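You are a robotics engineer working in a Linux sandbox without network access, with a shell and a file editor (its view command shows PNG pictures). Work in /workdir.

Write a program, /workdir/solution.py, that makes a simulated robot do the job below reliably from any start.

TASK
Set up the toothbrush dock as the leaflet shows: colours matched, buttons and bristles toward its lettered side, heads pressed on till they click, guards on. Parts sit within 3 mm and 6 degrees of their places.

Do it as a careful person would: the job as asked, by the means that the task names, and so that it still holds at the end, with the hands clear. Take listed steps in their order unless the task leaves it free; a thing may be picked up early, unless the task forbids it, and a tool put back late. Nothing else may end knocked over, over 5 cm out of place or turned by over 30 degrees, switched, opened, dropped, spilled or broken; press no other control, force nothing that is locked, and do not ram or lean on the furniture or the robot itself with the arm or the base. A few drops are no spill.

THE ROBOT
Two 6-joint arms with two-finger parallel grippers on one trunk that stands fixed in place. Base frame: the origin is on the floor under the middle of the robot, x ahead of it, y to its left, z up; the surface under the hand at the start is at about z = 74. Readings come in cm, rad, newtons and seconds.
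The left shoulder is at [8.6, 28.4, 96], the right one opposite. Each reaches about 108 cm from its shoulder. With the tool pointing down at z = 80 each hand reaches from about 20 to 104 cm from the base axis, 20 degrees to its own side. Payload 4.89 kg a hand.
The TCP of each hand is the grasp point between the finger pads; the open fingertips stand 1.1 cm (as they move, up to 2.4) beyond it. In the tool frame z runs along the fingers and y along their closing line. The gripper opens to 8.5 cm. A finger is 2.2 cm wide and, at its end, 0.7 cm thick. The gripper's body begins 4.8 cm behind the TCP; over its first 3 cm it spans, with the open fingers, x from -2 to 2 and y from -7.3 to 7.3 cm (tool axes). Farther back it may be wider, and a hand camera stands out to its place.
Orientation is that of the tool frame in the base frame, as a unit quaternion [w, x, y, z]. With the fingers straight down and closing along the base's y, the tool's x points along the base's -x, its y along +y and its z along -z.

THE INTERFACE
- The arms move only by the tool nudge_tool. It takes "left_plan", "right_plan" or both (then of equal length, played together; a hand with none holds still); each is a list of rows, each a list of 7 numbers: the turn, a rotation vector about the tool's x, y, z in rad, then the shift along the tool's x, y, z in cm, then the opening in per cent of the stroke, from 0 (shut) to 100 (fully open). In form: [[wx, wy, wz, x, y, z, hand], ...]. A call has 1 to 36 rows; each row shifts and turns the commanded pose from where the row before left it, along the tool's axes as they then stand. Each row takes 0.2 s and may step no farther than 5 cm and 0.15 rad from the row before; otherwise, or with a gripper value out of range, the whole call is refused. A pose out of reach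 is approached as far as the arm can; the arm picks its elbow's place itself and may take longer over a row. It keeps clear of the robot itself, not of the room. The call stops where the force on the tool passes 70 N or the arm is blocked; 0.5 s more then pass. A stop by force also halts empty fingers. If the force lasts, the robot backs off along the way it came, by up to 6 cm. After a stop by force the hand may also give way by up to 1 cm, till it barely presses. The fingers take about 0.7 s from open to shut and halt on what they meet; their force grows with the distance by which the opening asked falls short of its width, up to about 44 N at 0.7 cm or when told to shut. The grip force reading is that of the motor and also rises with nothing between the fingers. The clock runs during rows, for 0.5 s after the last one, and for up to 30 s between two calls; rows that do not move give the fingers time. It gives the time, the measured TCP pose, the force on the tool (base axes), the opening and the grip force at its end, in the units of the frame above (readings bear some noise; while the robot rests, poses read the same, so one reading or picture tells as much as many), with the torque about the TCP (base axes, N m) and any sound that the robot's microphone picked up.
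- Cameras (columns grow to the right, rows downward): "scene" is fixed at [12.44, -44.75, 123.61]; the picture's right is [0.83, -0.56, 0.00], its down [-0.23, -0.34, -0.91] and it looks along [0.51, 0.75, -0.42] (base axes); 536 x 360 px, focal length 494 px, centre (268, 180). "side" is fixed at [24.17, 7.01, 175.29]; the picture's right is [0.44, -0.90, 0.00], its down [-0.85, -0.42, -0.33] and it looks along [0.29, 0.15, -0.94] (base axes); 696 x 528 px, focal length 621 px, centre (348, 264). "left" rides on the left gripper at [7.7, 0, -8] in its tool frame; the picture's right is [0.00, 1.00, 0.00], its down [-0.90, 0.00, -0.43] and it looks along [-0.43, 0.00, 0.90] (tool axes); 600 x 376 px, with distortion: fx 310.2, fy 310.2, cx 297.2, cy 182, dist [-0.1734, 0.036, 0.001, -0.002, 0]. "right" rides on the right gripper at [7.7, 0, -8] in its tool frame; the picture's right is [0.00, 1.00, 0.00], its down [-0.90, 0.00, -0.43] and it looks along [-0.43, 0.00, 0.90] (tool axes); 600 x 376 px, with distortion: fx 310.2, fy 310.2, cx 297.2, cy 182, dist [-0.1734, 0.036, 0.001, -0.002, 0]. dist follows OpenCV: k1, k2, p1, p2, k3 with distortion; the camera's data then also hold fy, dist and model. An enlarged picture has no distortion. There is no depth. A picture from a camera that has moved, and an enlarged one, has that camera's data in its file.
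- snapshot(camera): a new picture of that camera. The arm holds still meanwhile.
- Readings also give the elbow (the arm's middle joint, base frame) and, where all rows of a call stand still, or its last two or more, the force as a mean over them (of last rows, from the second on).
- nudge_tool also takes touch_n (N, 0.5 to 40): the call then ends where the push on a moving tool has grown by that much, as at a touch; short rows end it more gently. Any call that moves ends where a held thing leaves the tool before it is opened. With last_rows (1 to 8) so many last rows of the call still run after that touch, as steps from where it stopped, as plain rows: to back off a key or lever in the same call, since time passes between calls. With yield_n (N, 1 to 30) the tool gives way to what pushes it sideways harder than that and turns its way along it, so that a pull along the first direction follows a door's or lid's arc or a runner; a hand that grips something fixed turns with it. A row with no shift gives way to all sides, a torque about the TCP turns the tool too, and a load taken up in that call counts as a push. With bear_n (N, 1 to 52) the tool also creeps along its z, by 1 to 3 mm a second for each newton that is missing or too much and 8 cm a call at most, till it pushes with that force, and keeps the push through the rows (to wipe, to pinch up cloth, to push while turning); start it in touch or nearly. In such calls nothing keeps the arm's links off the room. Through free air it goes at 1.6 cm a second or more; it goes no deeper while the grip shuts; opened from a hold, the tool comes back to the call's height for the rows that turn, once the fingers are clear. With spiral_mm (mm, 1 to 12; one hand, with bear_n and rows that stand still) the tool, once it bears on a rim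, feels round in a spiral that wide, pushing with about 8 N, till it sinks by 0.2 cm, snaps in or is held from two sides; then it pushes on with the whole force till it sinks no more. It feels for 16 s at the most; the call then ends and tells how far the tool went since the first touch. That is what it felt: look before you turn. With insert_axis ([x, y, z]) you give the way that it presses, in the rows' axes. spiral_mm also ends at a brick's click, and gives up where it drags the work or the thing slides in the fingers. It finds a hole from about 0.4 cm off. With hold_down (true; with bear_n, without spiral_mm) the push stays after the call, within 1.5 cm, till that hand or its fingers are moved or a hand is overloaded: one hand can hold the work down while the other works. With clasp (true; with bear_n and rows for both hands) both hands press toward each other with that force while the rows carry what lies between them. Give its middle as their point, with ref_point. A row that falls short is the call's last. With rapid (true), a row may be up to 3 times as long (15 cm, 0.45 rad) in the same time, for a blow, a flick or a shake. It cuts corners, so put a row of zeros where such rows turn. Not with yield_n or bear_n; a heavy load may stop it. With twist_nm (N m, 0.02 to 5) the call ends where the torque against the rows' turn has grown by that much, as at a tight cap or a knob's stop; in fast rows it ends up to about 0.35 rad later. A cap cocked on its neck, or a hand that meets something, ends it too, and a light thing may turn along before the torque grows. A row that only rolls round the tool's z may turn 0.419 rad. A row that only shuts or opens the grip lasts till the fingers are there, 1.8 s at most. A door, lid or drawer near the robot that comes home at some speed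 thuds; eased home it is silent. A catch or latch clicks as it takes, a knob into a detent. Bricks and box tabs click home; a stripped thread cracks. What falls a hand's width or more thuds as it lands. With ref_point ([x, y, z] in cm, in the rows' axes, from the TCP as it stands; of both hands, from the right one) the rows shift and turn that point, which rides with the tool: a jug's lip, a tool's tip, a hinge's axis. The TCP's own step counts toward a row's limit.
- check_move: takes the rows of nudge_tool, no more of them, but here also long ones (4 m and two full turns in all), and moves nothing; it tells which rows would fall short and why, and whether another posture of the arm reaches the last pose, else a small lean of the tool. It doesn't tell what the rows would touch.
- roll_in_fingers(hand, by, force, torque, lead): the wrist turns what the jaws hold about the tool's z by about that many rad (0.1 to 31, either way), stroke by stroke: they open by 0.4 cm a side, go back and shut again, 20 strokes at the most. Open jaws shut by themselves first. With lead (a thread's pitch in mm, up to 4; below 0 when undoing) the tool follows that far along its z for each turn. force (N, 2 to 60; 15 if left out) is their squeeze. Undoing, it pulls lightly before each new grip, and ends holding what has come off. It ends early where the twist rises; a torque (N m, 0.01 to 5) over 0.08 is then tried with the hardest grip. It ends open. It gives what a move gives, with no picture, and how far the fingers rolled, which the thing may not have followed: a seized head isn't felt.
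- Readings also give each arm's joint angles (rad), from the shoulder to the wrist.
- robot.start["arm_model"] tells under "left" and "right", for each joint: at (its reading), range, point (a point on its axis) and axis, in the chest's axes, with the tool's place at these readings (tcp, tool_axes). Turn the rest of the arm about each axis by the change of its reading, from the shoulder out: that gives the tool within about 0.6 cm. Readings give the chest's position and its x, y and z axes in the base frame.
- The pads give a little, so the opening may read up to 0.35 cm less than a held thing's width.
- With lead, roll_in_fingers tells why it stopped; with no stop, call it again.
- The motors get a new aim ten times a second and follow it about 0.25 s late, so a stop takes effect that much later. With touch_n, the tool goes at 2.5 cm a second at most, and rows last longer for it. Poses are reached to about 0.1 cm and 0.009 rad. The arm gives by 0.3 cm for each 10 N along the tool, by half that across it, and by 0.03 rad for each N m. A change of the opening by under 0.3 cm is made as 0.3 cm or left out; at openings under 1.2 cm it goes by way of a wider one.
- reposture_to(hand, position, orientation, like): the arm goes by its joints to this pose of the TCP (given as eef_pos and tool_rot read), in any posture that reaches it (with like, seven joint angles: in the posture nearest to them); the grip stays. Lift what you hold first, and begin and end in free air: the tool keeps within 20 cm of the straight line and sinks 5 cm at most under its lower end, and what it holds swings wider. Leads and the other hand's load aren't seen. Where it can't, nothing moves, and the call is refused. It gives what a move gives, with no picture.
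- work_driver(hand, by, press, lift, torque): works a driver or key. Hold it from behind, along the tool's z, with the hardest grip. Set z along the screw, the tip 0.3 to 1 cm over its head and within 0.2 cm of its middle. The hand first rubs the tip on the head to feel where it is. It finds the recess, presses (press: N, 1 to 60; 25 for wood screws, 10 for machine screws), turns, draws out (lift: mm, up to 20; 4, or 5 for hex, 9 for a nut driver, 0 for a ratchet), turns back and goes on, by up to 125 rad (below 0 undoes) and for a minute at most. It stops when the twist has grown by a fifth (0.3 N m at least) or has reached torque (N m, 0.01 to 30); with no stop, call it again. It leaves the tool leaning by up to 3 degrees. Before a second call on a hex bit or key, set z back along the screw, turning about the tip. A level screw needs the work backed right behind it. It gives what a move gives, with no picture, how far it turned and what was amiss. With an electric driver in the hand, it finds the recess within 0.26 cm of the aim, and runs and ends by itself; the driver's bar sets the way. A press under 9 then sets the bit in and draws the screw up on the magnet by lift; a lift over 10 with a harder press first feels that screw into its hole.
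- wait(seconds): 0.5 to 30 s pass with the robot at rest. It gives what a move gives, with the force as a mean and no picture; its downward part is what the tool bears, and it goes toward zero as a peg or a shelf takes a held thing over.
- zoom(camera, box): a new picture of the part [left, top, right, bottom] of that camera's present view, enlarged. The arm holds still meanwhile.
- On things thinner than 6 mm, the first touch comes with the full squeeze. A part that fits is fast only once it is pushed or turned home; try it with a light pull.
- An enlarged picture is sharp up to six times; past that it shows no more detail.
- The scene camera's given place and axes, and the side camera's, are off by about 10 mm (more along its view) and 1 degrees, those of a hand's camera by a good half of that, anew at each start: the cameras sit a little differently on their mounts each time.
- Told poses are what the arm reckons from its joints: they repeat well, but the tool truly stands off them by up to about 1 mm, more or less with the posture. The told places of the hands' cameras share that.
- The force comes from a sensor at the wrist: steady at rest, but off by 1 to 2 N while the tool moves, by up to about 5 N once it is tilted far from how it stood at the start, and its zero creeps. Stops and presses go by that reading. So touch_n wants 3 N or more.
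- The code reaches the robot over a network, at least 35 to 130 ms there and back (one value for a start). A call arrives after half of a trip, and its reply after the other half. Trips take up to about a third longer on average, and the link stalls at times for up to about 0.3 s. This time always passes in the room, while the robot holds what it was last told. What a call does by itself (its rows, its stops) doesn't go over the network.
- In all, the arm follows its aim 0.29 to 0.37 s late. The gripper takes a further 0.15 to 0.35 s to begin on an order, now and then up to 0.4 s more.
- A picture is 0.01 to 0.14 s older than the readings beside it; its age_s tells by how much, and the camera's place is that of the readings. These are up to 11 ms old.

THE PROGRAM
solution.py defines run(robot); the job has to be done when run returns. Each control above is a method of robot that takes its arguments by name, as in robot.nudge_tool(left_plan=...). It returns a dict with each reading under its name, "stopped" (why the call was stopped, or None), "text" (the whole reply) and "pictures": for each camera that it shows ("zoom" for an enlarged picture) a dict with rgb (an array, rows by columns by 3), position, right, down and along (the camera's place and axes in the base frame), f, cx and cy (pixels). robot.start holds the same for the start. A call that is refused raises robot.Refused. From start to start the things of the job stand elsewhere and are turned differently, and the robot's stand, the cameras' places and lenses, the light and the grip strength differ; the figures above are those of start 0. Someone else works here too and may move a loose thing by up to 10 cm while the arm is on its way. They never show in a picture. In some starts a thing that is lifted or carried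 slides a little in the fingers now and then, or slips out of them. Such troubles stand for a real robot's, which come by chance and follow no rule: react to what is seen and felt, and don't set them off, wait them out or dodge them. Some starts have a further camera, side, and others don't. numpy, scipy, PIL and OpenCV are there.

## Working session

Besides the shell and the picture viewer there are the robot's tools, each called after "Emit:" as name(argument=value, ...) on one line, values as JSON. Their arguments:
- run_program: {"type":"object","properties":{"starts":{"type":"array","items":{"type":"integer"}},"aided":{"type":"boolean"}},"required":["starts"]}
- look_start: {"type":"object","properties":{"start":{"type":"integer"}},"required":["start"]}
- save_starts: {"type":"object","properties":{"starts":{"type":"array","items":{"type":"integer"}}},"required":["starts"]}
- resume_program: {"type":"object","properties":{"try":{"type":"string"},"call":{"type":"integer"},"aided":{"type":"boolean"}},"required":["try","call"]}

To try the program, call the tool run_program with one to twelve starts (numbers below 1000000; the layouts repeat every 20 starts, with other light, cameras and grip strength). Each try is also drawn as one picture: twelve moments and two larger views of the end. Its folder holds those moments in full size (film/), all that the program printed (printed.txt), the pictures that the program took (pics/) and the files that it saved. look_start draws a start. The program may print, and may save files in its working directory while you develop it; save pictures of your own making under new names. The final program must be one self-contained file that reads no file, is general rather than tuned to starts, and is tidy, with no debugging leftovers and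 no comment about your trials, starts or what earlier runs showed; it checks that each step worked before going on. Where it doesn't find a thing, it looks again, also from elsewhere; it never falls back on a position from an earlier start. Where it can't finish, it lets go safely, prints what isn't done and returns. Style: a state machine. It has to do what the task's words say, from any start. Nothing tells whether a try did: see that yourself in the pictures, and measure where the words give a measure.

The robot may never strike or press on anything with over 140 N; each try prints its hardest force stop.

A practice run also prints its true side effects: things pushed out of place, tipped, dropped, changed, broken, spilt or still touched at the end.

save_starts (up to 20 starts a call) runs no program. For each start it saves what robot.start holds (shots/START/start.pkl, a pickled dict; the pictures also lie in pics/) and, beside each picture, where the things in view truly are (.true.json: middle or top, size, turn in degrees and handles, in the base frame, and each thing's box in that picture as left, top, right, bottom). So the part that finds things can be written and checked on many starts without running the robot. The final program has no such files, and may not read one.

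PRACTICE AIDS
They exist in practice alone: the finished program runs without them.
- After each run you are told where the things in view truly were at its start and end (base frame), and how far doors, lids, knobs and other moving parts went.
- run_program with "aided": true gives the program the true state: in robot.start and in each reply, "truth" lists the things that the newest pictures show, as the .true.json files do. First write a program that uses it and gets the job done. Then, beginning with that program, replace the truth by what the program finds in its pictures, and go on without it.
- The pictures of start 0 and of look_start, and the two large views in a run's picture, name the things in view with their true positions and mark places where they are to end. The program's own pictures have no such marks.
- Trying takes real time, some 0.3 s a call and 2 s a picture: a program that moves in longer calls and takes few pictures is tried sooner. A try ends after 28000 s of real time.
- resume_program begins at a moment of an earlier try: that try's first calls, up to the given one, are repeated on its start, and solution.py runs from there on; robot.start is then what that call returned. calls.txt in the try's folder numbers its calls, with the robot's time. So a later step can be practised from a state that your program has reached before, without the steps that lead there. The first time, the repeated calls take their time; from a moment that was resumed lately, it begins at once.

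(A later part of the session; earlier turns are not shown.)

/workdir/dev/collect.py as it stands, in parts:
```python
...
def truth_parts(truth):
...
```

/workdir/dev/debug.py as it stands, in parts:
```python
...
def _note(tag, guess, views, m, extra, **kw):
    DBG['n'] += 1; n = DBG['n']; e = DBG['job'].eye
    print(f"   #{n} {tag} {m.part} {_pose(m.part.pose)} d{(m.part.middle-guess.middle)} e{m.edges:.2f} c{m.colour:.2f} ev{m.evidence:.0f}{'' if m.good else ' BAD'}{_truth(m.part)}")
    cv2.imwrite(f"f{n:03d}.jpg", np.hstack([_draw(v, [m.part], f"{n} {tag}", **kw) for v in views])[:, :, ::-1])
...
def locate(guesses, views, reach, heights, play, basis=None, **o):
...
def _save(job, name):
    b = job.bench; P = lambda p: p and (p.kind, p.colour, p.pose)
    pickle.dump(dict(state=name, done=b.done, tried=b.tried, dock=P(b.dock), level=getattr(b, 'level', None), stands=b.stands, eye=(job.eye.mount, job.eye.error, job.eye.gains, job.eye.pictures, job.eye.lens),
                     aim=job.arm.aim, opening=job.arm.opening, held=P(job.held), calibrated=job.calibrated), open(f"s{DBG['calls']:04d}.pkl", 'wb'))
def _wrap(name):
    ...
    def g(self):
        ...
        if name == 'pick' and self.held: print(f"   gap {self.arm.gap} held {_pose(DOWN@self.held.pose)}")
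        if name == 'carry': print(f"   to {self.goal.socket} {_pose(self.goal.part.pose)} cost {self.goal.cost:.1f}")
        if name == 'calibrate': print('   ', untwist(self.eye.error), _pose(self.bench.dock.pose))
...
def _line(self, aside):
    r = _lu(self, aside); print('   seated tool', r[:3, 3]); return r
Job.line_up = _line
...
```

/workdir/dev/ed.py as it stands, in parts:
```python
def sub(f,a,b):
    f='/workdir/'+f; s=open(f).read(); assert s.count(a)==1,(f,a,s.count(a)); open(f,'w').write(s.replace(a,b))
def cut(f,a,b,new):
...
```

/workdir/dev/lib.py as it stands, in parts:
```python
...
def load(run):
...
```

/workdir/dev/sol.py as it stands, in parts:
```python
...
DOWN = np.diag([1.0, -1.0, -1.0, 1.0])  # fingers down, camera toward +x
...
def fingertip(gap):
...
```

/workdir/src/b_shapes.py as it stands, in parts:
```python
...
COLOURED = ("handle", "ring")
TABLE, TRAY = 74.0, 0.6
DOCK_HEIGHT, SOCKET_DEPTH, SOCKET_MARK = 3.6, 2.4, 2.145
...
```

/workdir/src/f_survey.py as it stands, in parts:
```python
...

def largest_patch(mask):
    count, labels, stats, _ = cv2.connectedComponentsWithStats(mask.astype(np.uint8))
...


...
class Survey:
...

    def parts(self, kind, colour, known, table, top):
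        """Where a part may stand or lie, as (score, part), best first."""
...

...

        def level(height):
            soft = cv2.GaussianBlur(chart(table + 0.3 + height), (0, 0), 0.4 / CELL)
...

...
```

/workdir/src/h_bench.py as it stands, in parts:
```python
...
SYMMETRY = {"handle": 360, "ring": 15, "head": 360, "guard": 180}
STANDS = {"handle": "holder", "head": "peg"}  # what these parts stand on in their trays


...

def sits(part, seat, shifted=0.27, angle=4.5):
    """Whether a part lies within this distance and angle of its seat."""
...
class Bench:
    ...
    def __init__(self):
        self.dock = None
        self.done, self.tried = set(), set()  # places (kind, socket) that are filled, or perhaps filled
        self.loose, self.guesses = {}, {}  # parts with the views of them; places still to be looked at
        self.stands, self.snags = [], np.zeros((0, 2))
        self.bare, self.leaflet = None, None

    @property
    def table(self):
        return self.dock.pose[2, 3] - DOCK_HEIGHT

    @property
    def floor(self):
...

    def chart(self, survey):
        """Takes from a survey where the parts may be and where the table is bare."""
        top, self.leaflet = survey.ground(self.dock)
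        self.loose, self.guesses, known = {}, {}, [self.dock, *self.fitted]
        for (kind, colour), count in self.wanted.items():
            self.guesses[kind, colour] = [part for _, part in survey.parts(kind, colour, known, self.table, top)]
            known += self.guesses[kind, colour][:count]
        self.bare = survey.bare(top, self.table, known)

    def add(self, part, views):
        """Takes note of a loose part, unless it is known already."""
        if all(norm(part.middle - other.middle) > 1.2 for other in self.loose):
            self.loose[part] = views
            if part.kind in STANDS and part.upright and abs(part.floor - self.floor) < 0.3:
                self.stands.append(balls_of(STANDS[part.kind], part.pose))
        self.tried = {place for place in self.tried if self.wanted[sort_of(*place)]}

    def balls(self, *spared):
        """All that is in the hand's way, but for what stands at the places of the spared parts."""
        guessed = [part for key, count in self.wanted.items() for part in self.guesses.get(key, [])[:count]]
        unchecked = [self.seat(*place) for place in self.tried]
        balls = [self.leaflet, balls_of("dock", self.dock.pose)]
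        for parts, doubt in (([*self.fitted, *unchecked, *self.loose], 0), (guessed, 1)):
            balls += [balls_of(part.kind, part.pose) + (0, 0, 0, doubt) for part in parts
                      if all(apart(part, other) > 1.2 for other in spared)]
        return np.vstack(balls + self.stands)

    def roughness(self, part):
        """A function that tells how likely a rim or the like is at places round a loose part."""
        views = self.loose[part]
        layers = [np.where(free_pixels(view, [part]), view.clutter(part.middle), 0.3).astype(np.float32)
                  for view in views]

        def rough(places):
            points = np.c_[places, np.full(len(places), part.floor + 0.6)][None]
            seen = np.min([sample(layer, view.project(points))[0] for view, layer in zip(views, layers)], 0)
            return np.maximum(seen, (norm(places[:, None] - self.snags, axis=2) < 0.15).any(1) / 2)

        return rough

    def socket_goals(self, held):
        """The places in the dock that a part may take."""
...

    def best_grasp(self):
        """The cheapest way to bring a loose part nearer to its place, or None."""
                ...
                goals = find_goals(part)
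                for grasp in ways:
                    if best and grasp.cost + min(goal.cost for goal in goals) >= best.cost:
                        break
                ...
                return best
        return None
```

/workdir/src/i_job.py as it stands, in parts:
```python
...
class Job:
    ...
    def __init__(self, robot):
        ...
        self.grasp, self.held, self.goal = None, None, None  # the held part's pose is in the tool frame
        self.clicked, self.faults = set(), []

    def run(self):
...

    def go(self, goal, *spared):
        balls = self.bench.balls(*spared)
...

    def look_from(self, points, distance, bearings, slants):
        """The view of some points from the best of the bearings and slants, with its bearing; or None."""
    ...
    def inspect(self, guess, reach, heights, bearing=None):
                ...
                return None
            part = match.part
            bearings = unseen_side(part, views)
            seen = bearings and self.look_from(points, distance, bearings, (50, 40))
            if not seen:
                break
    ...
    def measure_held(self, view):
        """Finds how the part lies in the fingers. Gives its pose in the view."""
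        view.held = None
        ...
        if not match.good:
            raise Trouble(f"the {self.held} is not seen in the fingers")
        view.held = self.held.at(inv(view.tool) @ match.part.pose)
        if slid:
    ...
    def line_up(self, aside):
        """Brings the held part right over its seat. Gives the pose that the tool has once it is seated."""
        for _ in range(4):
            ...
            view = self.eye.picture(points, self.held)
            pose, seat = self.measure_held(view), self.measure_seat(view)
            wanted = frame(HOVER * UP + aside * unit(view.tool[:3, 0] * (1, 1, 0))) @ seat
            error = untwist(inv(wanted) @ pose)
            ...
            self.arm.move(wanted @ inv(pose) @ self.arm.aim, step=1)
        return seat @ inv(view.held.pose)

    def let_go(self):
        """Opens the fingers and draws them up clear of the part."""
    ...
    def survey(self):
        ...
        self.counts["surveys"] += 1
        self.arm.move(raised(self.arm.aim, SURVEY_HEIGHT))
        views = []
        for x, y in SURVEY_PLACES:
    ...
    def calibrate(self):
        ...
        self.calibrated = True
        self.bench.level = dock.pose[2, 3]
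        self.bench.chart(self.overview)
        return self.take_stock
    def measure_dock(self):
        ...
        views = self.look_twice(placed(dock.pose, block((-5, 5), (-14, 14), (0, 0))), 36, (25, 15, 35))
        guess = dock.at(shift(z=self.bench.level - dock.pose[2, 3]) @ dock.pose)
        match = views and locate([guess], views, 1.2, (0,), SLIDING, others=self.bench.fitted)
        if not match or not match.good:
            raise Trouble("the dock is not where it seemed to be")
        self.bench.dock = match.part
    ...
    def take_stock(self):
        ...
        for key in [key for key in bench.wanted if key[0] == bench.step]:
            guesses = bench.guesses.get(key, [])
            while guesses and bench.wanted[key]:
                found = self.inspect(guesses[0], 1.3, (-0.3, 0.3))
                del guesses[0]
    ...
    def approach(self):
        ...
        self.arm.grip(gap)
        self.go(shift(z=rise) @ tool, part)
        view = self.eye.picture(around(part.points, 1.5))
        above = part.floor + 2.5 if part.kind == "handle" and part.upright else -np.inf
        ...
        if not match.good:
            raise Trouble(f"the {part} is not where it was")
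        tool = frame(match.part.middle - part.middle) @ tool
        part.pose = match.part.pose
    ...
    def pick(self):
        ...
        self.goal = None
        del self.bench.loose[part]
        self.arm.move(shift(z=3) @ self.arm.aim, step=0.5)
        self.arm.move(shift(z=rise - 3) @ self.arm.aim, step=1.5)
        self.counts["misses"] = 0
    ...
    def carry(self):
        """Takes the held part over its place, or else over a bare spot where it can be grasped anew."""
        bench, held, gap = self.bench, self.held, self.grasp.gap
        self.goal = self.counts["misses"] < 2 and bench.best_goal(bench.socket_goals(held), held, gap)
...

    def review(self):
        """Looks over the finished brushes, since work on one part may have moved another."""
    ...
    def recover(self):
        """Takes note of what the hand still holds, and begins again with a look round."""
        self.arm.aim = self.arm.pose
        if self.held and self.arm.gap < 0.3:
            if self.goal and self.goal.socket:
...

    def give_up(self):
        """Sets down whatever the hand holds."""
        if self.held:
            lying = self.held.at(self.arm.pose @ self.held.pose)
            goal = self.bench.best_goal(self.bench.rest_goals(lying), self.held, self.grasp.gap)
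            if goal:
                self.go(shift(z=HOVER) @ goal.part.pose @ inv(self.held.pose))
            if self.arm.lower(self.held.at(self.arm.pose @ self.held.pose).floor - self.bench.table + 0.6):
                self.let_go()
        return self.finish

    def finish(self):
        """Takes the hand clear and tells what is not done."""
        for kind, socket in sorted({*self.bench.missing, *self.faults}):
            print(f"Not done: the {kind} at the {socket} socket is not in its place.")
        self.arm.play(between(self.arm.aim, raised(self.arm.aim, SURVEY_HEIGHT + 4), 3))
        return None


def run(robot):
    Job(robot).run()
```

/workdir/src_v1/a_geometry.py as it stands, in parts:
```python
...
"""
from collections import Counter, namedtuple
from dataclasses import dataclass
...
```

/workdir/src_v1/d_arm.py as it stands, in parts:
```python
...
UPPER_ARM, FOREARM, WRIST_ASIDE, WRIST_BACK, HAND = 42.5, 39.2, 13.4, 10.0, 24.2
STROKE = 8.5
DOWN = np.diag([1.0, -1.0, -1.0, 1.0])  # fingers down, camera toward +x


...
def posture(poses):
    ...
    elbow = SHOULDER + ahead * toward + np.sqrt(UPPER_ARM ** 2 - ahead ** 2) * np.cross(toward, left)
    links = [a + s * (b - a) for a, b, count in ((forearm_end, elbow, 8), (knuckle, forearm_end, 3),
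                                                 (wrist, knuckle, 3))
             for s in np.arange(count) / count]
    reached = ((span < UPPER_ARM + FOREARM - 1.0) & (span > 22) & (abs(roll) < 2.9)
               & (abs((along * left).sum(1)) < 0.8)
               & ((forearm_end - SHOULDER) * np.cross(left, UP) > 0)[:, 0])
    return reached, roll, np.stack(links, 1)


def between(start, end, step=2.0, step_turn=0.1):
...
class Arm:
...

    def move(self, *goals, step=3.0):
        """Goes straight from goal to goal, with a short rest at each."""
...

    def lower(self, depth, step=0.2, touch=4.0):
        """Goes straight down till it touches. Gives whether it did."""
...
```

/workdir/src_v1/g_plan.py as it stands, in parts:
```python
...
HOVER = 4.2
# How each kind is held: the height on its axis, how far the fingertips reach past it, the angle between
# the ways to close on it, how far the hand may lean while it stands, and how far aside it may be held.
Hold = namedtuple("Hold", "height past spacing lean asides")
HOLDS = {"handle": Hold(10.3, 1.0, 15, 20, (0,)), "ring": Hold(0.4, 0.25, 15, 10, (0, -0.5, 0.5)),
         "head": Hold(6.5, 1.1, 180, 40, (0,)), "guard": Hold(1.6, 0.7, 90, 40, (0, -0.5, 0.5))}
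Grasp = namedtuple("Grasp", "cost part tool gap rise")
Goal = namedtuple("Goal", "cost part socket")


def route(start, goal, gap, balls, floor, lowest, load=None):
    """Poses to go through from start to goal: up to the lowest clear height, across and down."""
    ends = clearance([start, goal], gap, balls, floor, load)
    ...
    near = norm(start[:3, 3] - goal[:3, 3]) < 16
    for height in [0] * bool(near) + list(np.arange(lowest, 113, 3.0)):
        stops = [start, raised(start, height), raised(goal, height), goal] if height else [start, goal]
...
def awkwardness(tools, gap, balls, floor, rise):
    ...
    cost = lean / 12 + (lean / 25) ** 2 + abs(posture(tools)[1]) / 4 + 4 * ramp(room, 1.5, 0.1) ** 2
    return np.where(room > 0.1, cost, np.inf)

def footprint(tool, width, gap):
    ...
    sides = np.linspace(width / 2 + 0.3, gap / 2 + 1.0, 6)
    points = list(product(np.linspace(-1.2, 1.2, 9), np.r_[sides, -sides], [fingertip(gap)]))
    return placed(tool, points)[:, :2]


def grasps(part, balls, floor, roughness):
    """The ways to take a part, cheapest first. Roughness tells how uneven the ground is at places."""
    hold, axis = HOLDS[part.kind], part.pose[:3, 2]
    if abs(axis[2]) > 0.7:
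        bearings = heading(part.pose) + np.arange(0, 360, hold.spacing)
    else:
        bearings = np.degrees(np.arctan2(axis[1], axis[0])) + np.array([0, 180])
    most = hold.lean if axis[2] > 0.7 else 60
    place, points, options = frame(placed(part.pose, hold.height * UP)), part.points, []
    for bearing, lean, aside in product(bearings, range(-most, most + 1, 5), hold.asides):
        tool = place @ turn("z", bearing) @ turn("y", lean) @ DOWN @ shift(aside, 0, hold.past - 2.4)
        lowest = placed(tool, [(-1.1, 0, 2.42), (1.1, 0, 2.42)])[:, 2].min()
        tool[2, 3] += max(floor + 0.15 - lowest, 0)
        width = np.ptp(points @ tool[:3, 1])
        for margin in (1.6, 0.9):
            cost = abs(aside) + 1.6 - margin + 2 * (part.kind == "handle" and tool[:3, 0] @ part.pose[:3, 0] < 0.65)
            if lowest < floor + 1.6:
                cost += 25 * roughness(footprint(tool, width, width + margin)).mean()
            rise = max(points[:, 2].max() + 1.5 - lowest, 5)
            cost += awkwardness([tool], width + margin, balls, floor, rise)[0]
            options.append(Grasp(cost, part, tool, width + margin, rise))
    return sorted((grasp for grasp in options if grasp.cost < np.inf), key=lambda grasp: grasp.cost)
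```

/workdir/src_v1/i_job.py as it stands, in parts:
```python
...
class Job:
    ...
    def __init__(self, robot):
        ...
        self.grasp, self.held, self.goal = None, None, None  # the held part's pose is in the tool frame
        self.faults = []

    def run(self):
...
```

View /workdir/m.png

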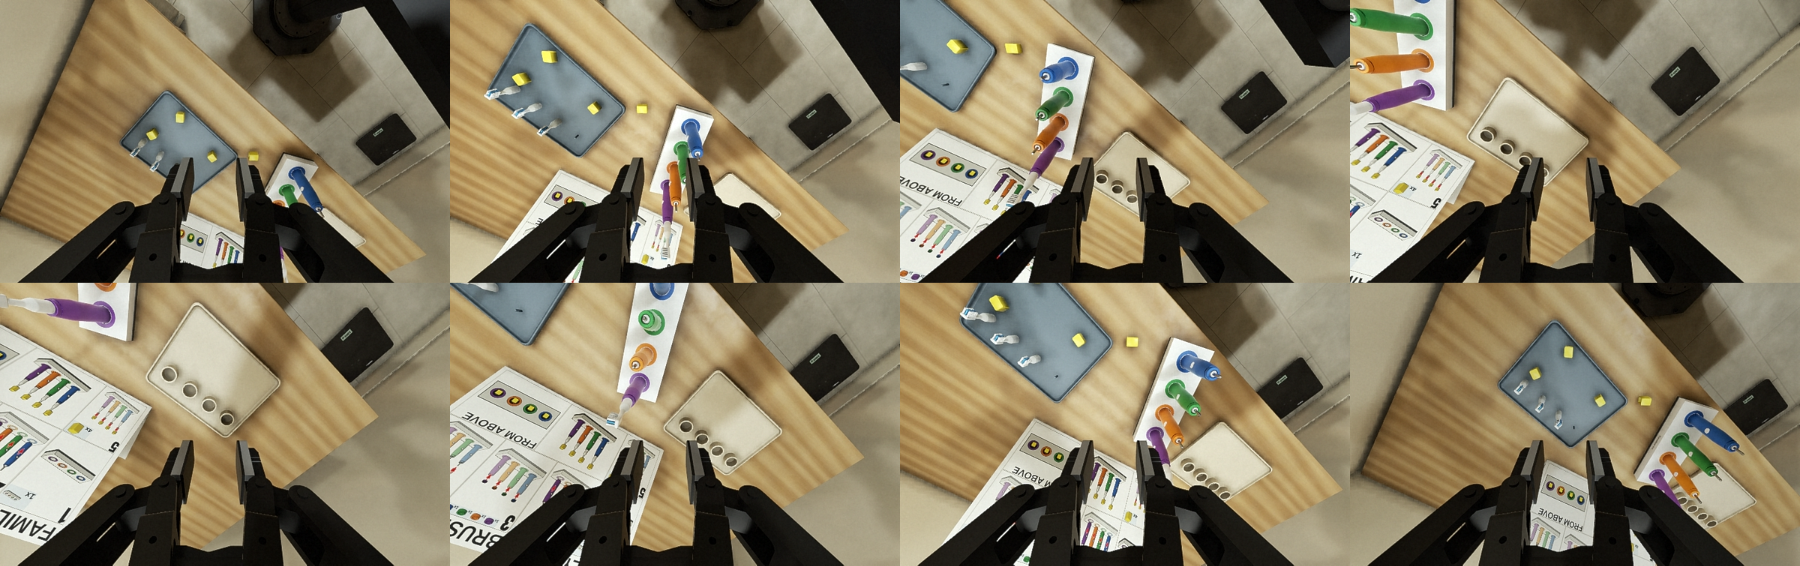

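```bash
cd /workdir; cat > /tmp/e.py <<'EOF'
exec(open('/workdir/dev/ed.py').read())
f='src/d_arm.py'
sub(f,'''STROKE = 8.5
''','''STROKE = 8.5
CABINET = (74.0, 128.0)  # the links stay short of this x or below this z, clear of the wall cabinet
''')
sub(f,'''    links = [a + s * (b - a) for a, b, count in ((forearm_end, elbow, 8), (knuckle, forearm_end, 3),
                                                 (wrist, knuckle, 3))
             for s in np.arange(count) / count]
''','''    bones = ((forearm_end, elbow, 8), (knuckle, forearm_end, 3), (wrist, knuckle, 3))
    links = np.stack([a + (b - a) * n / count for a, b, count in bones for n in range(count)], 1)
''')
sub(f,'''               & ((forearm_end - SHOULDER) * np.cross(left, UP) > 0)[:, 0])
    return reached, roll, np.stack(links, 1)
''','''               & ((forearm_end - SHOULDER) * np.cross(left, UP) > 0)[:, 0]
               & (links[..., ::2] < CABINET).any(2).all(1))
    return reached, roll, links
''')
cut(f,'    def move(self','    def lower(self','''    def move(self, *goals, step=3.0, **options):
        """Goes straight from goal to goal, with a short rest at each."""
        poses = [self.aim]
        for goal in goals:
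            poses += [*between(poses[-1], goal, step, 0.12), goal]
        stopped = self.play(poses[1:], **options)
        if stopped:
            raise Trouble(stopped)
        miss, give = untwist(inv(self.aim) @ self.pose), 1 + norm(self.reply["left_force"]) / 15
        if norm(miss[:3]) > 0.7 * give or norm(miss[3:]) > 0.05 * give:
            self.aim = self.pose
            raise Trouble("the arm fell short")

    def withdraw(self, height):
        """Rises to a height; if the arm can't do so straight, it returns to the posture it began in."""
        self.aim = self.pose
        try:
            self.move(raised(self.aim, height), step=2)
        except Trouble:
            start = self.robot.start
            self.reply = self.robot.reposture_to(hand="left", position=start["left_eef_pos"],
                                                 orientation=start["left_tool_rot"], like=start["left_joint angles"])
            self.aim = self.pose

''')
f='src/f_survey.py'
cut(f,'    def parts(self','        def level(height)','''    def parts(self, kind, colour, known, table, free):
        """Where a part may stand or lie within the free cells, as (score, part), best first."""
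        tint = colour or {"head": "white", "guard": "yellow"}[kind]
        chart = self.charter(lambda view: stands_out(view, tint), known)

''')
sub(f,'''def largest_patch''','''def away_from(places, distance):
    """The cells that lie farther than a distance from all of the places."""
    return np.all([norm(GRID - place[:2], axis=2) > distance for place in places], 0)


def largest_patch''')
f='src/g_plan.py'
cut(f,'# How each kind','Grasp =','''# How each kind is held: the height on its axis, how far the fingertips reach past it, the angle between
# the ways to close on it, how far the hand may lean while it stands, and how far aside it may be held.
Hold = namedtuple("Hold", "height past spacing lean asides")
HOLDS = {"handle": Hold(10.3, 1.0, 15, 20, (0,)), "ring": Hold(0.4, 0.25, 15, 30, (0, -0.5, 0.5)),
         "head": Hold(6.5, 1.1, 180, 40, (0,)), "guard": Hold(1.6, 0.7, 90, 40, (0, -0.5, 0.5))}
MOST_LEAN = 60
''')
sub(f,'''def route(start, goal, gap, balls, floor, lowest, load=None):
    """Poses to go through from start to goal: up to the lowest clear height, across and down."""''','''def route(start, goal, gap, balls, floor, safe, load):
    """Poses to go through from start to goal: up to a clear height (the safe one at best), across and down."""''')
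sub(f,'list(np.arange(lowest, 113, 3.0))','sorted(np.arange(96, 113, 2.0), key=lambda z: (z < safe, abs(z - safe)))')
sub(f,'return np.where(room > 0.1, cost, np.inf)','return np.where((room > 0.1) & (lean < MOST_LEAN + 4), cost, np.inf)')
sub(f,'''    most = hold.lean if axis[2] > 0.7 else 60
''','''    most = hold.lean if axis[2] > 0.7 else MOST_LEAN
    leans = [lean for lean in range(-most, most + 1, 5) if abs(lean) < 10 or lean % 10 == 0 or most == MOST_LEAN]
''')
sub(f,'product(bearings, range(-most, most + 1, 5), hold.asides)','product(bearings, leans, hold.asides)')

f='src/h_bench.py'
sub(f,'''def sits(part, seat, shifted=0.27, angle=4.5):''','''def sits(part, seat, shifted, angle):''')
sub(f,'''        self.dock = None
''','''        self.dock, self.table = None, TABLE
''')
sub(f,'''        self.loose, self.guesses = {}, {}  # parts with the views of them; places still to be looked at
''','''        self.loose = {}  # the parts that are found, with the views of them
        self.guesses = defaultdict(list)  # for each kind and colour, (score, part) where it is yet to be looked for
''')
sub('src/a_geometry.py','import Counter, namedtuple','import Counter, defaultdict, namedtuple')
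sub(f,'''    @property
    def table(self):
        return self.dock.pose[2, 3] - DOCK_HEIGHT

''','')
cut(f,'    def chart(self','    def roughness','''    def chart(self, survey):
        """Takes from a survey where the parts may be and where the table is bare."""
        top, self.leaflet = survey.ground(self.dock)
        for part in self.loose:
            self.guess(part)
        self.loose, known = {}, [self.dock, *self.fitted]
        deck = (abs((GRID - self.dock.pose[:2, 3]) @ self.dock.pose[:2, :2]) < DOCK_BODY.max(0)[:2]).all(2)
        deck &= away_from(placed(self.dock.pose, list(SOCKETS.values())), SOCKET_MARK + 0.5)
        for (kind, colour), count in self.wanted.items():
            free = cv2.erode(top, disc(1 / CELL))
            if kind not in COLOURED:
                free *= away_from([part.pose[:3, 3] for part in known + self.stands
                                   if part.kind in ("handle", "holder")], 4)
            for score, part in (survey.parts(kind, colour, known, self.table, free)
                                + survey.parts(kind, colour, self.fitted, self.table + DOCK_HEIGHT, deck)):
                self.guess(part, score)
            known += [part for _, part in self.guesses[kind, colour][:count]]
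        self.bare = survey.bare(top, self.table, known)

    def guess(self, part, score=1.0):
        """Notes a place to look for a part at, unless a better guess lies there."""
        guesses = self.guesses[part.kind, part.colour]
        near = [entry for entry in guesses if apart(part, entry[1]) < 2]
        if all(score >= other for other, _ in near):
            guesses[:] = sorted([entry for entry in guesses if entry not in near] + [(score, part)],
                                key=lambda entry: -entry[0])[:12]

    def add(self, part, views):
        """Takes note of a loose part, unless it is known already."""
        if all(norm(part.middle - other.middle) > 1.2 for other in self.loose):
            self.loose[part] = views
            if part.kind in STANDS and part.upright and abs(part.floor - self.floor) < 0.3:
                self.stands.append(Part(STANDS[part.kind], None, part.pose))
        self.tried = {place for place in self.tried if self.wanted[sort_of(*place)]}

    def balls(self, *spared):
        """All that is in the hand's way, but for what stands at the places of the spared parts or lies below them."""
        guessed = [part for key, count in self.wanted.items() for _, part in self.guesses[key][:count]]
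        unchecked = [self.seat(*place) for place in self.tried]
        balls = [self.leaflet, *[balls_of(thing.kind, thing.pose) for thing in [self.dock, *self.stands]]]
        for parts, doubt in (([*self.fitted, *unchecked, *self.loose], 0), (guessed, 1)):
            balls += [balls_of(part.kind, part.pose) + (0, 0, 0, doubt) for part in parts
                      if all(apart(part, other) > 1.2 for other in spared)]
        return np.vstack(balls)

''')
sub(f,"""places of the spared parts or lies below them.""","places of the spared parts.")
sub(f,'view.clutter(part.middle), 0.3)','view.clutter(part.middle), 0.1)')
cut(f,'    def socket_goals','    def best_grasp','''    def socket_goals(self, part):
        """The places in the dock that a part may take. It has to stand upright before it goes there."""
        sockets = [socket for kind, socket in self.missing if part.pose[2, 2] > 0.9
                   and sort_of(kind, socket) == (part.kind, part.colour) and (kind, socket) not in self.tried]
        return [Goal(0, part.at(self.seat(part.kind, socket).pose @ turn("z", angle)), socket)
                for socket in sockets for angle in range(0, 360, SYMMETRY[part.kind])]

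    def rest_goals(self, part):
        """Places on the bare table to put a part down on, upright if it can be, for a better grasp."""
        places, bare = GRID[::12, ::12].reshape(-1, 2), self.bare[::12, ::12].ravel()
        balls = self.balls(part)
        room = (norm(places[:, None] - balls[:, :2], axis=2) - balls[:, 3]).min(1)
        costs = (3 * ramp(bare, 7, 2.5) + 4 * ramp(room, 14, 3) + abs(norm(places - SHOULDER[:2], axis=1) - 62) / 8
                 + norm(places - part.middle[:2], axis=1) / 25 + 100 * ((bare < 2.5) | (room < 3)))
        attitudes = [(0, turn("z", heading(self.dock.pose)))]
        if part.pose[2, 2] < -0.7:
            attitudes += [(10, turn(axis, angle)) for axis in "xy" for angle in (90, -90)]
        if not part.upright:
            attitudes.append((25, frame(rotation=part.pose[:3, :3])))
        goals = []
        for n, (cost, attitude), angle in product(np.argsort(costs)[:10], attitudes, range(-180, 180, 30)):
            rest = part.at(turn("z", angle) @ attitude)
            pose = frame([*places[n] - rest.middle[:2], self.table - rest.floor]) @ rest.pose
            # What still lies is easiest to stand up with its top toward the arm.
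            facing = 5 * (cost > 0) * (1 - pose[:2, 2] @ unit(SHOULDER[:2] - places[n]))
            goals.append(Goal(20 + cost + facing + costs[n] + abs(angle) / 120, part.at(pose), None))
        return [goal for goal in goals if goal.cost < 100]

    def best_goal(self, goals, held, gap, taken=()):
        """The cheapest of the goals for a part that lies thus in the tool frame, or None."""
        best = None
        for socket in {goal.socket for goal in goals}:
            group = [goal for goal in goals if goal.socket == socket]
            balls = self.balls(*taken, *([group[0].part] if socket else []))
            tools = np.array([goal.part.pose for goal in group]) @ inv(held.pose)
            costs = awkwardness(tools, gap, balls, self.table, HOVER + 1) + [goal.cost for goal in group]
            if socket:
                costs[tools[:, 2, 0] > 0.25] = np.inf  # the camera would not see past the held part
            if costs.min() < (best.cost if best else np.inf):
                best = group[costs.argmin()]._replace(cost=costs.min())
        return best

''')
sub('src/g_plan.py','''    hold, axis = HOLDS[part.kind], part.pose[:3, 2]
''','''    hold, axis = HOLDS[part.kind], part.pose[:3, 2]
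    balls = balls[balls[:, 2] + balls[:, 3] > floor + 0.7]
''')

f='src/i_job.py'
cut(f,'    def go(self','    def look_from','''    def go(self, goal, *spared, **caution):
        """Goes to a pose over the top of things; the caution applies to the last stretch."""
        tool, bench = self.arm.aim, self.bench
        below = tool[2, 3] - self.held.at(tool @ self.held.pose).floor if self.held else 0
        safe = bench.table + (25 if bench.step in ("head", "guard") else 18.5) + max(below, 2.4)
        stops, room = route(tool, goal, self.arm.gap, bench.balls(*spared), bench.table, safe, self.load)
        if room < -0.5:
            raise Trouble("there is no clear way")
        for goals, options in ((stops[:-1], {}), (stops[-1:], caution)) if caution else ((stops, {}),):
            self.arm.move(*goals, step=3 if self.held else 4, **options)

''')
sub(f,'''            part = match.part
            bearings''','''            part = match.part
            if part.colour and colour_seen(part, views, others) != part.colour:
                return None
            bearings''')
sub(f,'''        """Finds how the part lies in the fingers. Gives its pose in the view."""''','''        """Finds how the part lies in the fingers. Gives its pose in the view, or None."""''')
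sub(f,'''            raise Trouble(f"the {self.held} is not seen in the fingers")
''','''            return None
''')
sub(f,'''Gives the pose that the tool has once it is seated."""''','''Gives the tool's height once it is seated, or None."""''')
sub(f,'''            pose, seat = self.measure_held(view), self.measure_seat(view)
''','''            pose = self.measure_held(view)
            if pose is None:
                return None
            seat = self.measure_seat(view)
''')
sub(f,'''step=1)
        return seat @ inv(view.held.pose)
''','''step=1, touch_n=8)
        return (seat @ inv(view.held.pose))[2, 3]

    def examine(self, place):
        """Looks at a place in the dock and notes it as done if its part sits there. Gives what was found."""
        seat = self.bench.seat(*place)
        tall = seat.kind == "handle"
        found = self.inspect(seat, 0.6, (0, 0.7, 1.4, 2.1), heading(seat.pose) if tall else None)
        if found and sits(found[0], seat, 0.27, min((2 if tall else 3.5) + self.counts[place], 5.5)):
            self.bench.settle(place)
        return found

    def set_down(self):
        """Lowers the held part till it touches, and lets go if that is on the table. Gives the part."""
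        part = self.held.at(self.arm.pose @ self.held.pose)
        touched = self.arm.lower(part.floor - self.bench.table + 1)
        if not touched or self.held.at(self.arm.pose @ self.held.pose).floor > self.bench.table + 1.4:
            raise Trouble("the table is not felt")
        return self.let_go()
''')
sub('src/h_bench.py','''    def chart(self''','''    def settle(self, place):
        self.tried.discard(place)
        self.done.add(place)

    def chart(self''')
sub(f,'''        self.arm.move(raised(self.arm.aim, SURVEY_HEIGHT))
''','''        self.arm.withdraw(SURVEY_HEIGHT)
''')
sub(f,'''        self.bench.level = dock.pose[2, 3]
''','''        self.bench.table = dock.pose[2, 3] - DOCK_HEIGHT
        self.bench.guesses.clear()
''')
cut(f,'        guess = dock.at(shift(z=self.bench.level','            raise Trouble("the dock is not where','''        level = shift(z=self.bench.table + DOCK_HEIGHT - dock.pose[2, 3]) @ dock.pose
        guesses = [dock.at(level @ turn("z", angle)) for angle in range(-8, 9, 2)]
        match = views and locate(guesses, views, 1.2, (0,), SLIDING, others=self.bench.fitted)
        if not match or match.edges < 0.7:
''')
sub(f,'''            guesses = bench.guesses.get(key, [])
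''','''            guesses = bench.guesses[key]
''')
sub(f,'self.inspect(guesses[0], 1.3','self.inspect(guesses[0][1], 1.3')
sub(f,'''        self.go(shift(z=rise) @ tool, part)
''','''        self.go(shift(z=rise) @ tool, part, touch_n=8)
''')
sub(f,'''            raise Trouble(f"the {part} is not where it was")
        tool =''','''            del self.bench.loose[part]
            raise Trouble(f"the {part} is not where it was")
        tool =''')
cut(f,'        bench, held, gap = self.bench, self.held, self.grasp.gap','    def review(self)','''        bench, held, (_, part, _, gap, _) = self.bench, self.held, self.grasp
        self.goal = self.counts["misses"] < 2 and bench.best_goal(bench.socket_goals(part), held, gap)
        self.goal = self.goal or bench.best_goal(bench.rest_goals(part), held, gap)
        if not self.goal:
            raise Trouble(f"there is no place for the {held}")
        self.go(shift(z=HOVER) @ self.goal.part.pose @ inv(held.pose), touch_n=8)
        return self.insert if self.goal.socket else self.put_down

    def insert(self):
        """Lowers the part onto its seat, by sight and then by touch; tries a little aside if it does not enter."""
        kind = self.held.kind
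        for aside in (0, 0, 0.15, -0.15, 0.3, -0.3):
            seated, start = self.line_up(aside), self.arm.aim
            if seated is None:
                break
            touched = self.arm.lower(self.arm.pose[2, 3] - seated + 0.7, touch=8 if kind == "head" else 4)
            if touched and self.arm.pose[2, 3] - seated < ENTERED[kind]:
                return self.press if kind == "head" else self.release
            self.arm.move(start, step=1)
        self.counts["misses"] += 2
        return self.carry

    def press(self):
        """Presses a head on till it clicks."""
        if self.arm.press(55):
            self.bench.settle(("head", self.goal.socket))
            self.let_go()
            return self.take_stock
        self.counts["misses"] += 1
        self.arm.move(shift(z=HOVER) @ self.arm.aim, step=0.5)
        return self.carry

    def release(self):
        place = self.held.kind, self.goal.socket
        self.bench.tried.add(place)
        self.counts[place] += 1
        self.let_go()
        self.examine(place)
        return self.take_stock if place in self.bench.done else self.measure_dock

    def put_down(self):
        part = self.set_down()
        self.bench.guess(part.at(shift(z=self.bench.table + 0.3 - part.floor) @ part.pose))
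        return self.take_stock

    def check(self):
        """Looks at the parts whose place in the dock is in doubt; those that sit badly count as loose again."""
        for place in sorted(self.bench.tried):
            found = self.examine(place)
            if found and place not in self.bench.done:
                self.bench.tried.discard(place)
                self.bench.add(*found)
        return self.take_stock

''')
sub(f,'''        self.clicked, self.faults = set(), []
''','''        self.faults = []
''')
sub(f,'''        self.arm.aim = self.arm.pose
        if self.held and''','''        self.arm.aim = self.arm.pose
        if self.held and''')
cut(f,'    def give_up(self)',None,'''    def give_up(self):
        """Sets down whatever the hand holds."""
        if self.held:
            bench, part = self.bench, self.held.at(self.arm.pose @ self.held.pose)
            self.arm.withdraw(SURVEY_HEIGHT)
            goal = bench.best_goal(bench.rest_goals(part), self.held, self.grasp.gap)
            if goal:
                self.go(shift(z=HOVER) @ goal.part.pose @ inv(self.held.pose), touch_n=8)
            self.set_down()
        return self.finish

    def finish(self):
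        """Tells what is not done and takes the hand clear."""
        for kind, socket in sorted({*self.bench.missing, *self.faults}):
            print(f"Not done: the {kind} at the {socket} socket is not in its place.")
        self.arm.withdraw(SURVEY_HEIGHT + 4)
        return None


def run(robot):
    Job(robot).run()
''')
f='dev/debug.py'
sub(f,"print('   seated tool', r[:3, 3])","print('   seated tool', r)")
sub(f," c{m.colour:.2f}","")
sub(f,"level=getattr(b, 'level', None), stands=b.stands","table=b.table, stands=[P(s) for s in b.stands]")
sub(f,"if name == 'carry':","if name == 'carry' and self.goal:")
EOF
python3 /tmp/e.py && ./build.sh dev/debug.py && python3 -m pyflakes solution.py 2>/dev/null | head; cat dev/t5.py
```

```text
exec(open('/workdir/dev/lib.py').read())
import json
def layout(s):
    th={}
    for f in glob.glob(f'/workdir/shots/{s}/pics/*.true.json'):
        for t in json.load(open(f))['things']: th[(t['name'],tuple(t['centre']))]=t
    parts=truth_parts(th.values())
    heads=sorted([p for p in parts if p.kind=='head'],key=lambda p:-p.pose[1,3])
    parts.append(heads[-1].at(frame(heads[-1].pose[:3,3]-heads[-2].pose[:3,3])@heads[-1].pose)); parts[-1].tilt=0
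    return parts
for s in map(int,sys.argv[1:]) if len(sys.argv)>1 else range(20):
    parts=layout(s); b=Bench(); b.dock=[p for p in parts if p.kind=='dock'][0]
    b.leaflet=np.array([(b.dock.pose[0,3]+19+.4*z,b.dock.pose[1,3]+y,74+z,2) for y in range(-18,19,3) for z in np.arange(1,28,2.5)])
    b.bare=np.where((GRID[...,0]>b.dock.pose[0,3]-12)&(GRID[...,0]<b.dock.pose[0,3]+12),6.,0)
    b.roughness=lambda p:(lambda q:np.zeros(len(q)))
    b.holders=[p.pose for p in parts if p.kind=='handle']
    for p in parts:
        if p.kind!='dock': b.guesses.setdefault((p.kind,p.colour),[]).append(p)
    out=[];t=time.time()
    for kind in STEPS:
        for p in parts:
            if p.kind==kind:
                if p.tilt: p.pose=shift(*p.centre)@turn('z',heading(p.pose))@turn('y',90)@shift(z=-1.17)
                b.loose[p]=[]
        for i in range(4):
            g=b.best_grasp()
            if not g: out.append('NONE'); break
            held=g.part.at(inv(g.tool)@g.part.pose); goal=b.best_goal(b.socket_goals(held),held,g.gap,[g.part])
            del b.loose[g.part]; lean=np.degrees(np.arcsin(-g.tool[2,0]))
            out.append(f"{kind[:2]}{g.cost:.1f}"+(f"/L{lean:.0f}" if abs(lean)>1 else '')+(f"/a{wrapped(heading(g.tool)-heading(g.part.pose)):.0f}" if kind=='handle' else '')+('' if goal else 'REST'))
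            b.done.add((kind,goal.socket if goal else [c for k,c in b.missing][0]))
    print(s,' '.join(out),round(time.time()-t),flush=True)
```

```bash
cd /workdir; cat > dev/t5.py <<'EOF'
exec(open('/workdir/dev/lib.py').read())
import json
def layout(s):
    th={}
    for f in glob.glob(f'/workdir/shots/{s}/pics/*.true.json'):
        for t in json.load(open(f))['things']: th[(t['name'],tuple(t['centre']))]=t
    parts=truth_parts(th.values())
    heads=sorted([p for p in parts if p.kind=='head'],key=lambda p:-p.pose[1,3])
    parts.append(heads[-1].at(frame(heads[-1].pose[:3,3]-heads[-2].pose[:3,3])@heads[-1].pose)); parts[-1].tilt=0
    return parts
drop=sys.argv[1]=='drop'
for s in map(int,sys.argv[2:]) if len(sys.argv)>2 else range(20):
    rng=np.random.default_rng(s); parts=layout(s); b=Bench(); b.dock=[p for p in parts if p.kind=='dock'][0]; D=b.dock.pose[:3,3]
    b.leaflet=np.array([(D[0]+22+.4*z,D[1]+y,74+z,2) for y in range(-18,19,3) for z in np.arange(1,28,2.5)])
    free=(GRID[...,0]>D[0]-12)&(GRID[...,0]<D[0]+21)&(GRID[...,1]>D[1]-50)&(GRID[...,1]<D[1]+60)
    for k in ('handle','head'):
        c=np.mean([p.middle for p in parts if p.kind==k],0)-(6,0,0); free&=~(abs(GRID-c[:2])<(10,12)).all(2)
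    b.bare=cv2.distanceTransform(free.astype('u1'),cv2.DIST_L2,5)*CELL
    b.roughness=lambda p:(lambda q:np.zeros(len(q)))
    for p in parts:
        if p.kind!='dock': b.guess(p)
    out=[];t=time.time()
    for kind in STEPS:
        mine=[p for p in parts if p.kind==kind]
        for p in mine:
            if p.tilt: p.pose=shift(*p.centre)@turn('z',heading(p.pose))@turn('yx'[s%2],90)@shift(z=-1.17); p.pose[2,3]+=74.6-p.floor
            b.add(p,[])
        b.guesses[kind,None]=[]
        if drop:
            p=mine[rng.integers(4)]; del b.loose[p]; B=b.balls(p); o=p.middle
            while True:
                att=turn('z',rng.uniform(0,360))@turn('y',rng.choice([90,90,180]) if kind=='guard' else 90)@turn('z',90*rng.integers(4))
                q=p.at(att); at=o[:2]+rng.uniform(0,1)*(D-o)[:2]+rng.normal(0,5,2); q=p.at(frame([*at-q.middle[:2],74-q.floor])@att); Q=balls_of(kind,q.pose)
                if (norm(Q[:,None,:3]-B[:,:3],axis=2)-Q[:,3:]-B[:,3]).min()>0 and at[0]>D[0]-13: break
            b.loose[q]=[]
        for i in range(9):
            if not b.loose: break
            g=b.best_grasp()
            if not g: out.append('NONE'); break
            held=g.part.at(inv(g.tool)@g.part.pose); del b.loose[g.part]
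            goal=b.best_goal(b.socket_goals(g.part),held,g.gap) or b.best_goal(b.rest_goals(g.part),held,g.gap); lean=np.degrees(np.arcsin(-g.tool[2,0]))
            if g.cost>3 or abs(lean)>1: out.append(f"{kind[:2]}{g.cost:.0f}"+(f"/L{lean:.0f}" if abs(lean)>1 else '')+('' if goal.socket else '>up' if goal.part.upright else '>lie'))
            if goal.socket: b.settle((kind,goal.socket))
            else: b.loose[goal.part]=[]
        if b.loose: out.append('FAIL'); b.loose={}; b.done|={(kind,c) for c in COLOURS}
    print(s,' '.join(out),round(time.time()-t),flush=True)
EOF
(timeout 550 python3 dev/t5.py no > /tmp/p1.txt 2>&1 &) ; timeout 550 python3 dev/t5.py drop > /tmp/p2.txt 2>&1; cat /tmp/p1.txt /tmp/p2.txt
```

```text
Traceback (most recent call last):
  File "/workdir/dev/t5.py", line 38, in <module>
    g=b.best_grasp()
  File "<string>", line 1166, in best_grasp
ValueError: min() iterable argument is empty
```

```bash
cd /workdir; pkill -f t5.py; cat > /tmp/e.py <<'EOF'
exec(open('/workdir/dev/ed.py').read())
sub('src/h_bench.py','''                for grasp in ways:
''','''                for grasp in ways if goals else ():
''')
EOF
python3 /tmp/e.py; export OMP_NUM_THREADS=1; (timeout 560 python3 dev/t5.py no > /tmp/p1.txt 2>&1 &) ; timeout 560 python3 dev/t5.py drop > /tmp/p2.txt 2>&1; cat /tmp/p1.txt; echo; cat /tmp/p2.txt
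```

```text
0 ha2/L-5 gu2/L-5 gu2/L-5 42
1 ha2/L-5 42
2 ha2/L-5 gu2/L-5 42
3 ha2/L5 gu1/L-5 39
4 ha1/L-5 gu1/L5 32
5 ha2/L5 he3/L-10 he32/L30>up gu2/L-10 gu4/L10 33
6 ha1/L-5 32
7 ha2/L-5 he2/L5 he2/L10 gu3/L-5 33
8 ha1/L-5 gu1/L-5 gu1/L-5 32
9 ha2/L-5 33
10 ha2/L-5 gu2/L-5 33
11 ha2/L-5 he3/L10 32
12 ha2/L-5 gu1/L-5 33
13 ha2/L-5 gu38/L-55>up 56
14 ha1/L-5 33

0 ha2/L-5 ha43/L-30>up ri47>lie ri46>lie ri46>lie ri46>lie ri46>lie ri46>lie FAIL he42/L-40>up gu2/L-5 gu65/L-45>lie gu35/L35>up 154
1 NONE FAIL ri48>lie ri45>lie ri45>lie ri45>lie ri45>lie ri45>lie FAIL he36/L-40>up gu46/L35>lie gu47/L-5>lie gu47/L-5>lie gu47/L-5>lie gu47/L-5>lie gu47/L-5>lie FAIL 186
2 ha2/L-5 ha39/L-35>up ri49>lie ri45>lie ri45>lie ri45>lie ri45>lie ri45>lie FAIL he50>lie he35/L35>up gu1/L-5 NONE FAIL 95
3 ha2/L-5 ha36/L-45>up NONE FAIL he50>lie he49>lie he49>lie he49>lie he49>lie he49>lie FAIL gu1/L-5 NONE FAIL 44
4 NONE FAIL NONE FAIL he39/L-50>up gu1/L5 gu39/L35>up 34
```

```bash
cd /workdir; pkill -f t5.py; cat > /tmp/e.py <<'EOF'
exec(open('/workdir/dev/ed.py').read())
f='src/g_plan.py'
cut(f,'def grasps(part','\n\n\n' if False else None,'''def grasps(part, balls, floor, roughness):
    """The ways to take a part, cheapest first. Roughness tells how uneven the ground is at places."""
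    hold, axis, points = HOLDS[part.kind], part.pose[:3, 2], part.points
    balls = balls[balls[:, 2] + balls[:, 3] > floor + 0.7]
    if abs(axis[2]) > 0.7:
        bearings = heading(part.pose) + np.arange(0, 360, hold.spacing)
    else:
        bearings = np.degrees(np.arctan2(axis[1], axis[0])) + np.arange(0, 360, 180 if part.kind in STANDS else 90)
    most = hold.lean if axis[2] > 0.7 else MOST_LEAN
    leans = [lean for lean in range(-most, most + 1, 5) if abs(lean) < 10 or lean % 10 == 0 or most == MOST_LEAN]
    ways = [(lean, aside) for lean in leans for aside in hold.asides]
    holds = np.array([turn("y", lean) @ DOWN @ shift(aside, 0, hold.past - 2.4) for lean, aside in ways])
    place, options = placed(part.pose, hold.height * UP), []
    lowest = place[2] + (holds @ [(-1.1, 1.1), (0, 0), (2.42, 2.42), (1, 1)])[:, 2].min(1)
    holds[:, 2, 3] += np.maximum(floor + 0.15 - lowest, 0)
    rise = max(points[:, 2].max() + 1.5 - lowest[len(ways) // 2], 5)
    for bearing, margin in product(bearings, (1.6, 0.9)):
        tools = frame(place) @ turn("z", bearing) @ holds
        width = np.ptp(points @ tools[0, :3, 1])
        costs = awkwardness(tools, width + margin, balls, floor, rise) + 1.6 - margin
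        for n in np.flatnonzero(costs < np.inf):
            cost = costs[n] + abs(ways[n][1])
            if part.kind == "handle" and tools[n, :3, 0] @ part.pose[:3, 0] < 0.65:
                cost += 2  # the button would be out of sight
            if lowest[n] < floor + 1.6:
                cost += 25 * roughness(footprint(tools[n], width, width + margin)).mean()
            options.append(Grasp(cost, part, tools[n], width + margin, rise))
    return sorted(options, key=lambda grasp: grasp.cost)


''')
sub(f,'''    points = list(product(np.linspace(-1.2, 1.2, 9), np.r_[sides, -sides], [fingertip(gap)]))
    return placed(tool, points)[:, :2]''','''    points = np.stack(np.meshgrid(np.linspace(-1.2, 1.2, 9), np.r_[sides, -sides], fingertip(gap)), -1)
    return placed(tool, points.reshape(-1, 3))[:, :2]''')
sub('src/h_bench.py','''STANDS = {"handle": "holder", "head": "peg"}  # what these parts stand on in their trays
''','')
sub('src/b_shapes.py','''TABLE, TRAY''','''STANDS = {"handle": "holder", "head": "peg"}     # what these parts stand on in their trays
TABLE, TRAY''')
sub('src/h_bench.py','''self.table - rest.floor]) @ rest.pose
''','''self.table + fall - rest.floor]) @ rest.pose
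''')
sub('src/h_bench.py','''        goals = []
        for n,''','''        goals, fall = [], 0.7 * (part.kind == "ring")  # the fingertips may reach past so flat a part
        for n,''')
sub('dev/t5.py',"if not g: out.append('NONE'); break","if not g: q=list(b.loose)[0]; out.append(f'NONE{kind}{placed(inv(b.dock.pose),q.middle).round()}{len(grasps(q,b.balls(q),q.floor,b.roughness(q)))}'); break")
sub('dev/t5.py',"else: b.loose[goal.part]=[]","else: b.loose[goal.part.at(shift(z=74-goal.part.floor)@goal.part.pose)]=[]")
sub('dev/t5.py',"for i in range(9):","for i in range(8):")
EOF
python3 /tmp/e.py; export OMP_NUM_THREADS=1; (timeout 560 python3 dev/t5.py drop 0 1 2 3 4 5 6 7 8 9 > /tmp/p1.txt 2>&1 &) ; timeout 560 python3 dev/t5.py drop 10 11 12 13 14 15 16 17 18 19 > /tmp/p2.txt 2>&1; cat /tmp/p1.txt /tmp/p2.txt
```

```text
0 ha2/L-5 ha43/L-30>up ri47>lie ri36/L35>up he42/L-40>up gu2/L-5 gu55/L-15>lie gu35/L35>up 111
1 NONEhandle[ 10. -18.  -2.]0 FAIL ri40/L-55>up he36/L-40>up gu46/L35>lie gu47/L-5>lie gu47/L-5>lie gu47/L-5>lie gu47/L-5>lie FAIL 119
2 ha2/L-5 ha39/L-35>up ri42/L30>up he50>lie he35/L35>up gu1/L-5 gu57/L20>lie gu35/L35>up 86
3 ha2/L-5 ha36/L-45>up ri49>lie ri36/L35>up he50>lie he49>lie he49>lie he49>lie he49>lie FAIL gu1/L-5 gu57/L-30>lie gu35/L35>up 121
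4 NONEhandle[-8. -2. -2.]0 FAIL ri50>lie ri36/L35>up he39/L-50>up gu1/L5 gu39/L35>up 68
10 ha2/L-5 ha40/L-45>up ri38/L35>up he54>lie he37/L35>up gu64/L-35>lie gu50/L35>lie gu36/L35>up 130
11 ha2/L-5 ha41/L-35>up ri48>lie ri35/L35>up he3/L10 NONEhead[-11. -20.  -3.]0 FAIL gu38/L-55>up 112
12 ha37/L-45>up ri38/L35>up NONEhead[ 9.  3. -3.]0 FAIL NONEguard[ 7. -5. -3.]0 FAIL 39
13 ha2/L-5 ha51>lie ha39/L35>up ri48>lie ri35/L35>up he40/L30>up gu38/L-55>up 108
14 ha1/L-5 ha52>lie ha37/L35>up ri37/L-55>up NONEhead[-8. -5. -3.]0 FAIL gu50/L-5>lie gu35/L35>up 106
```

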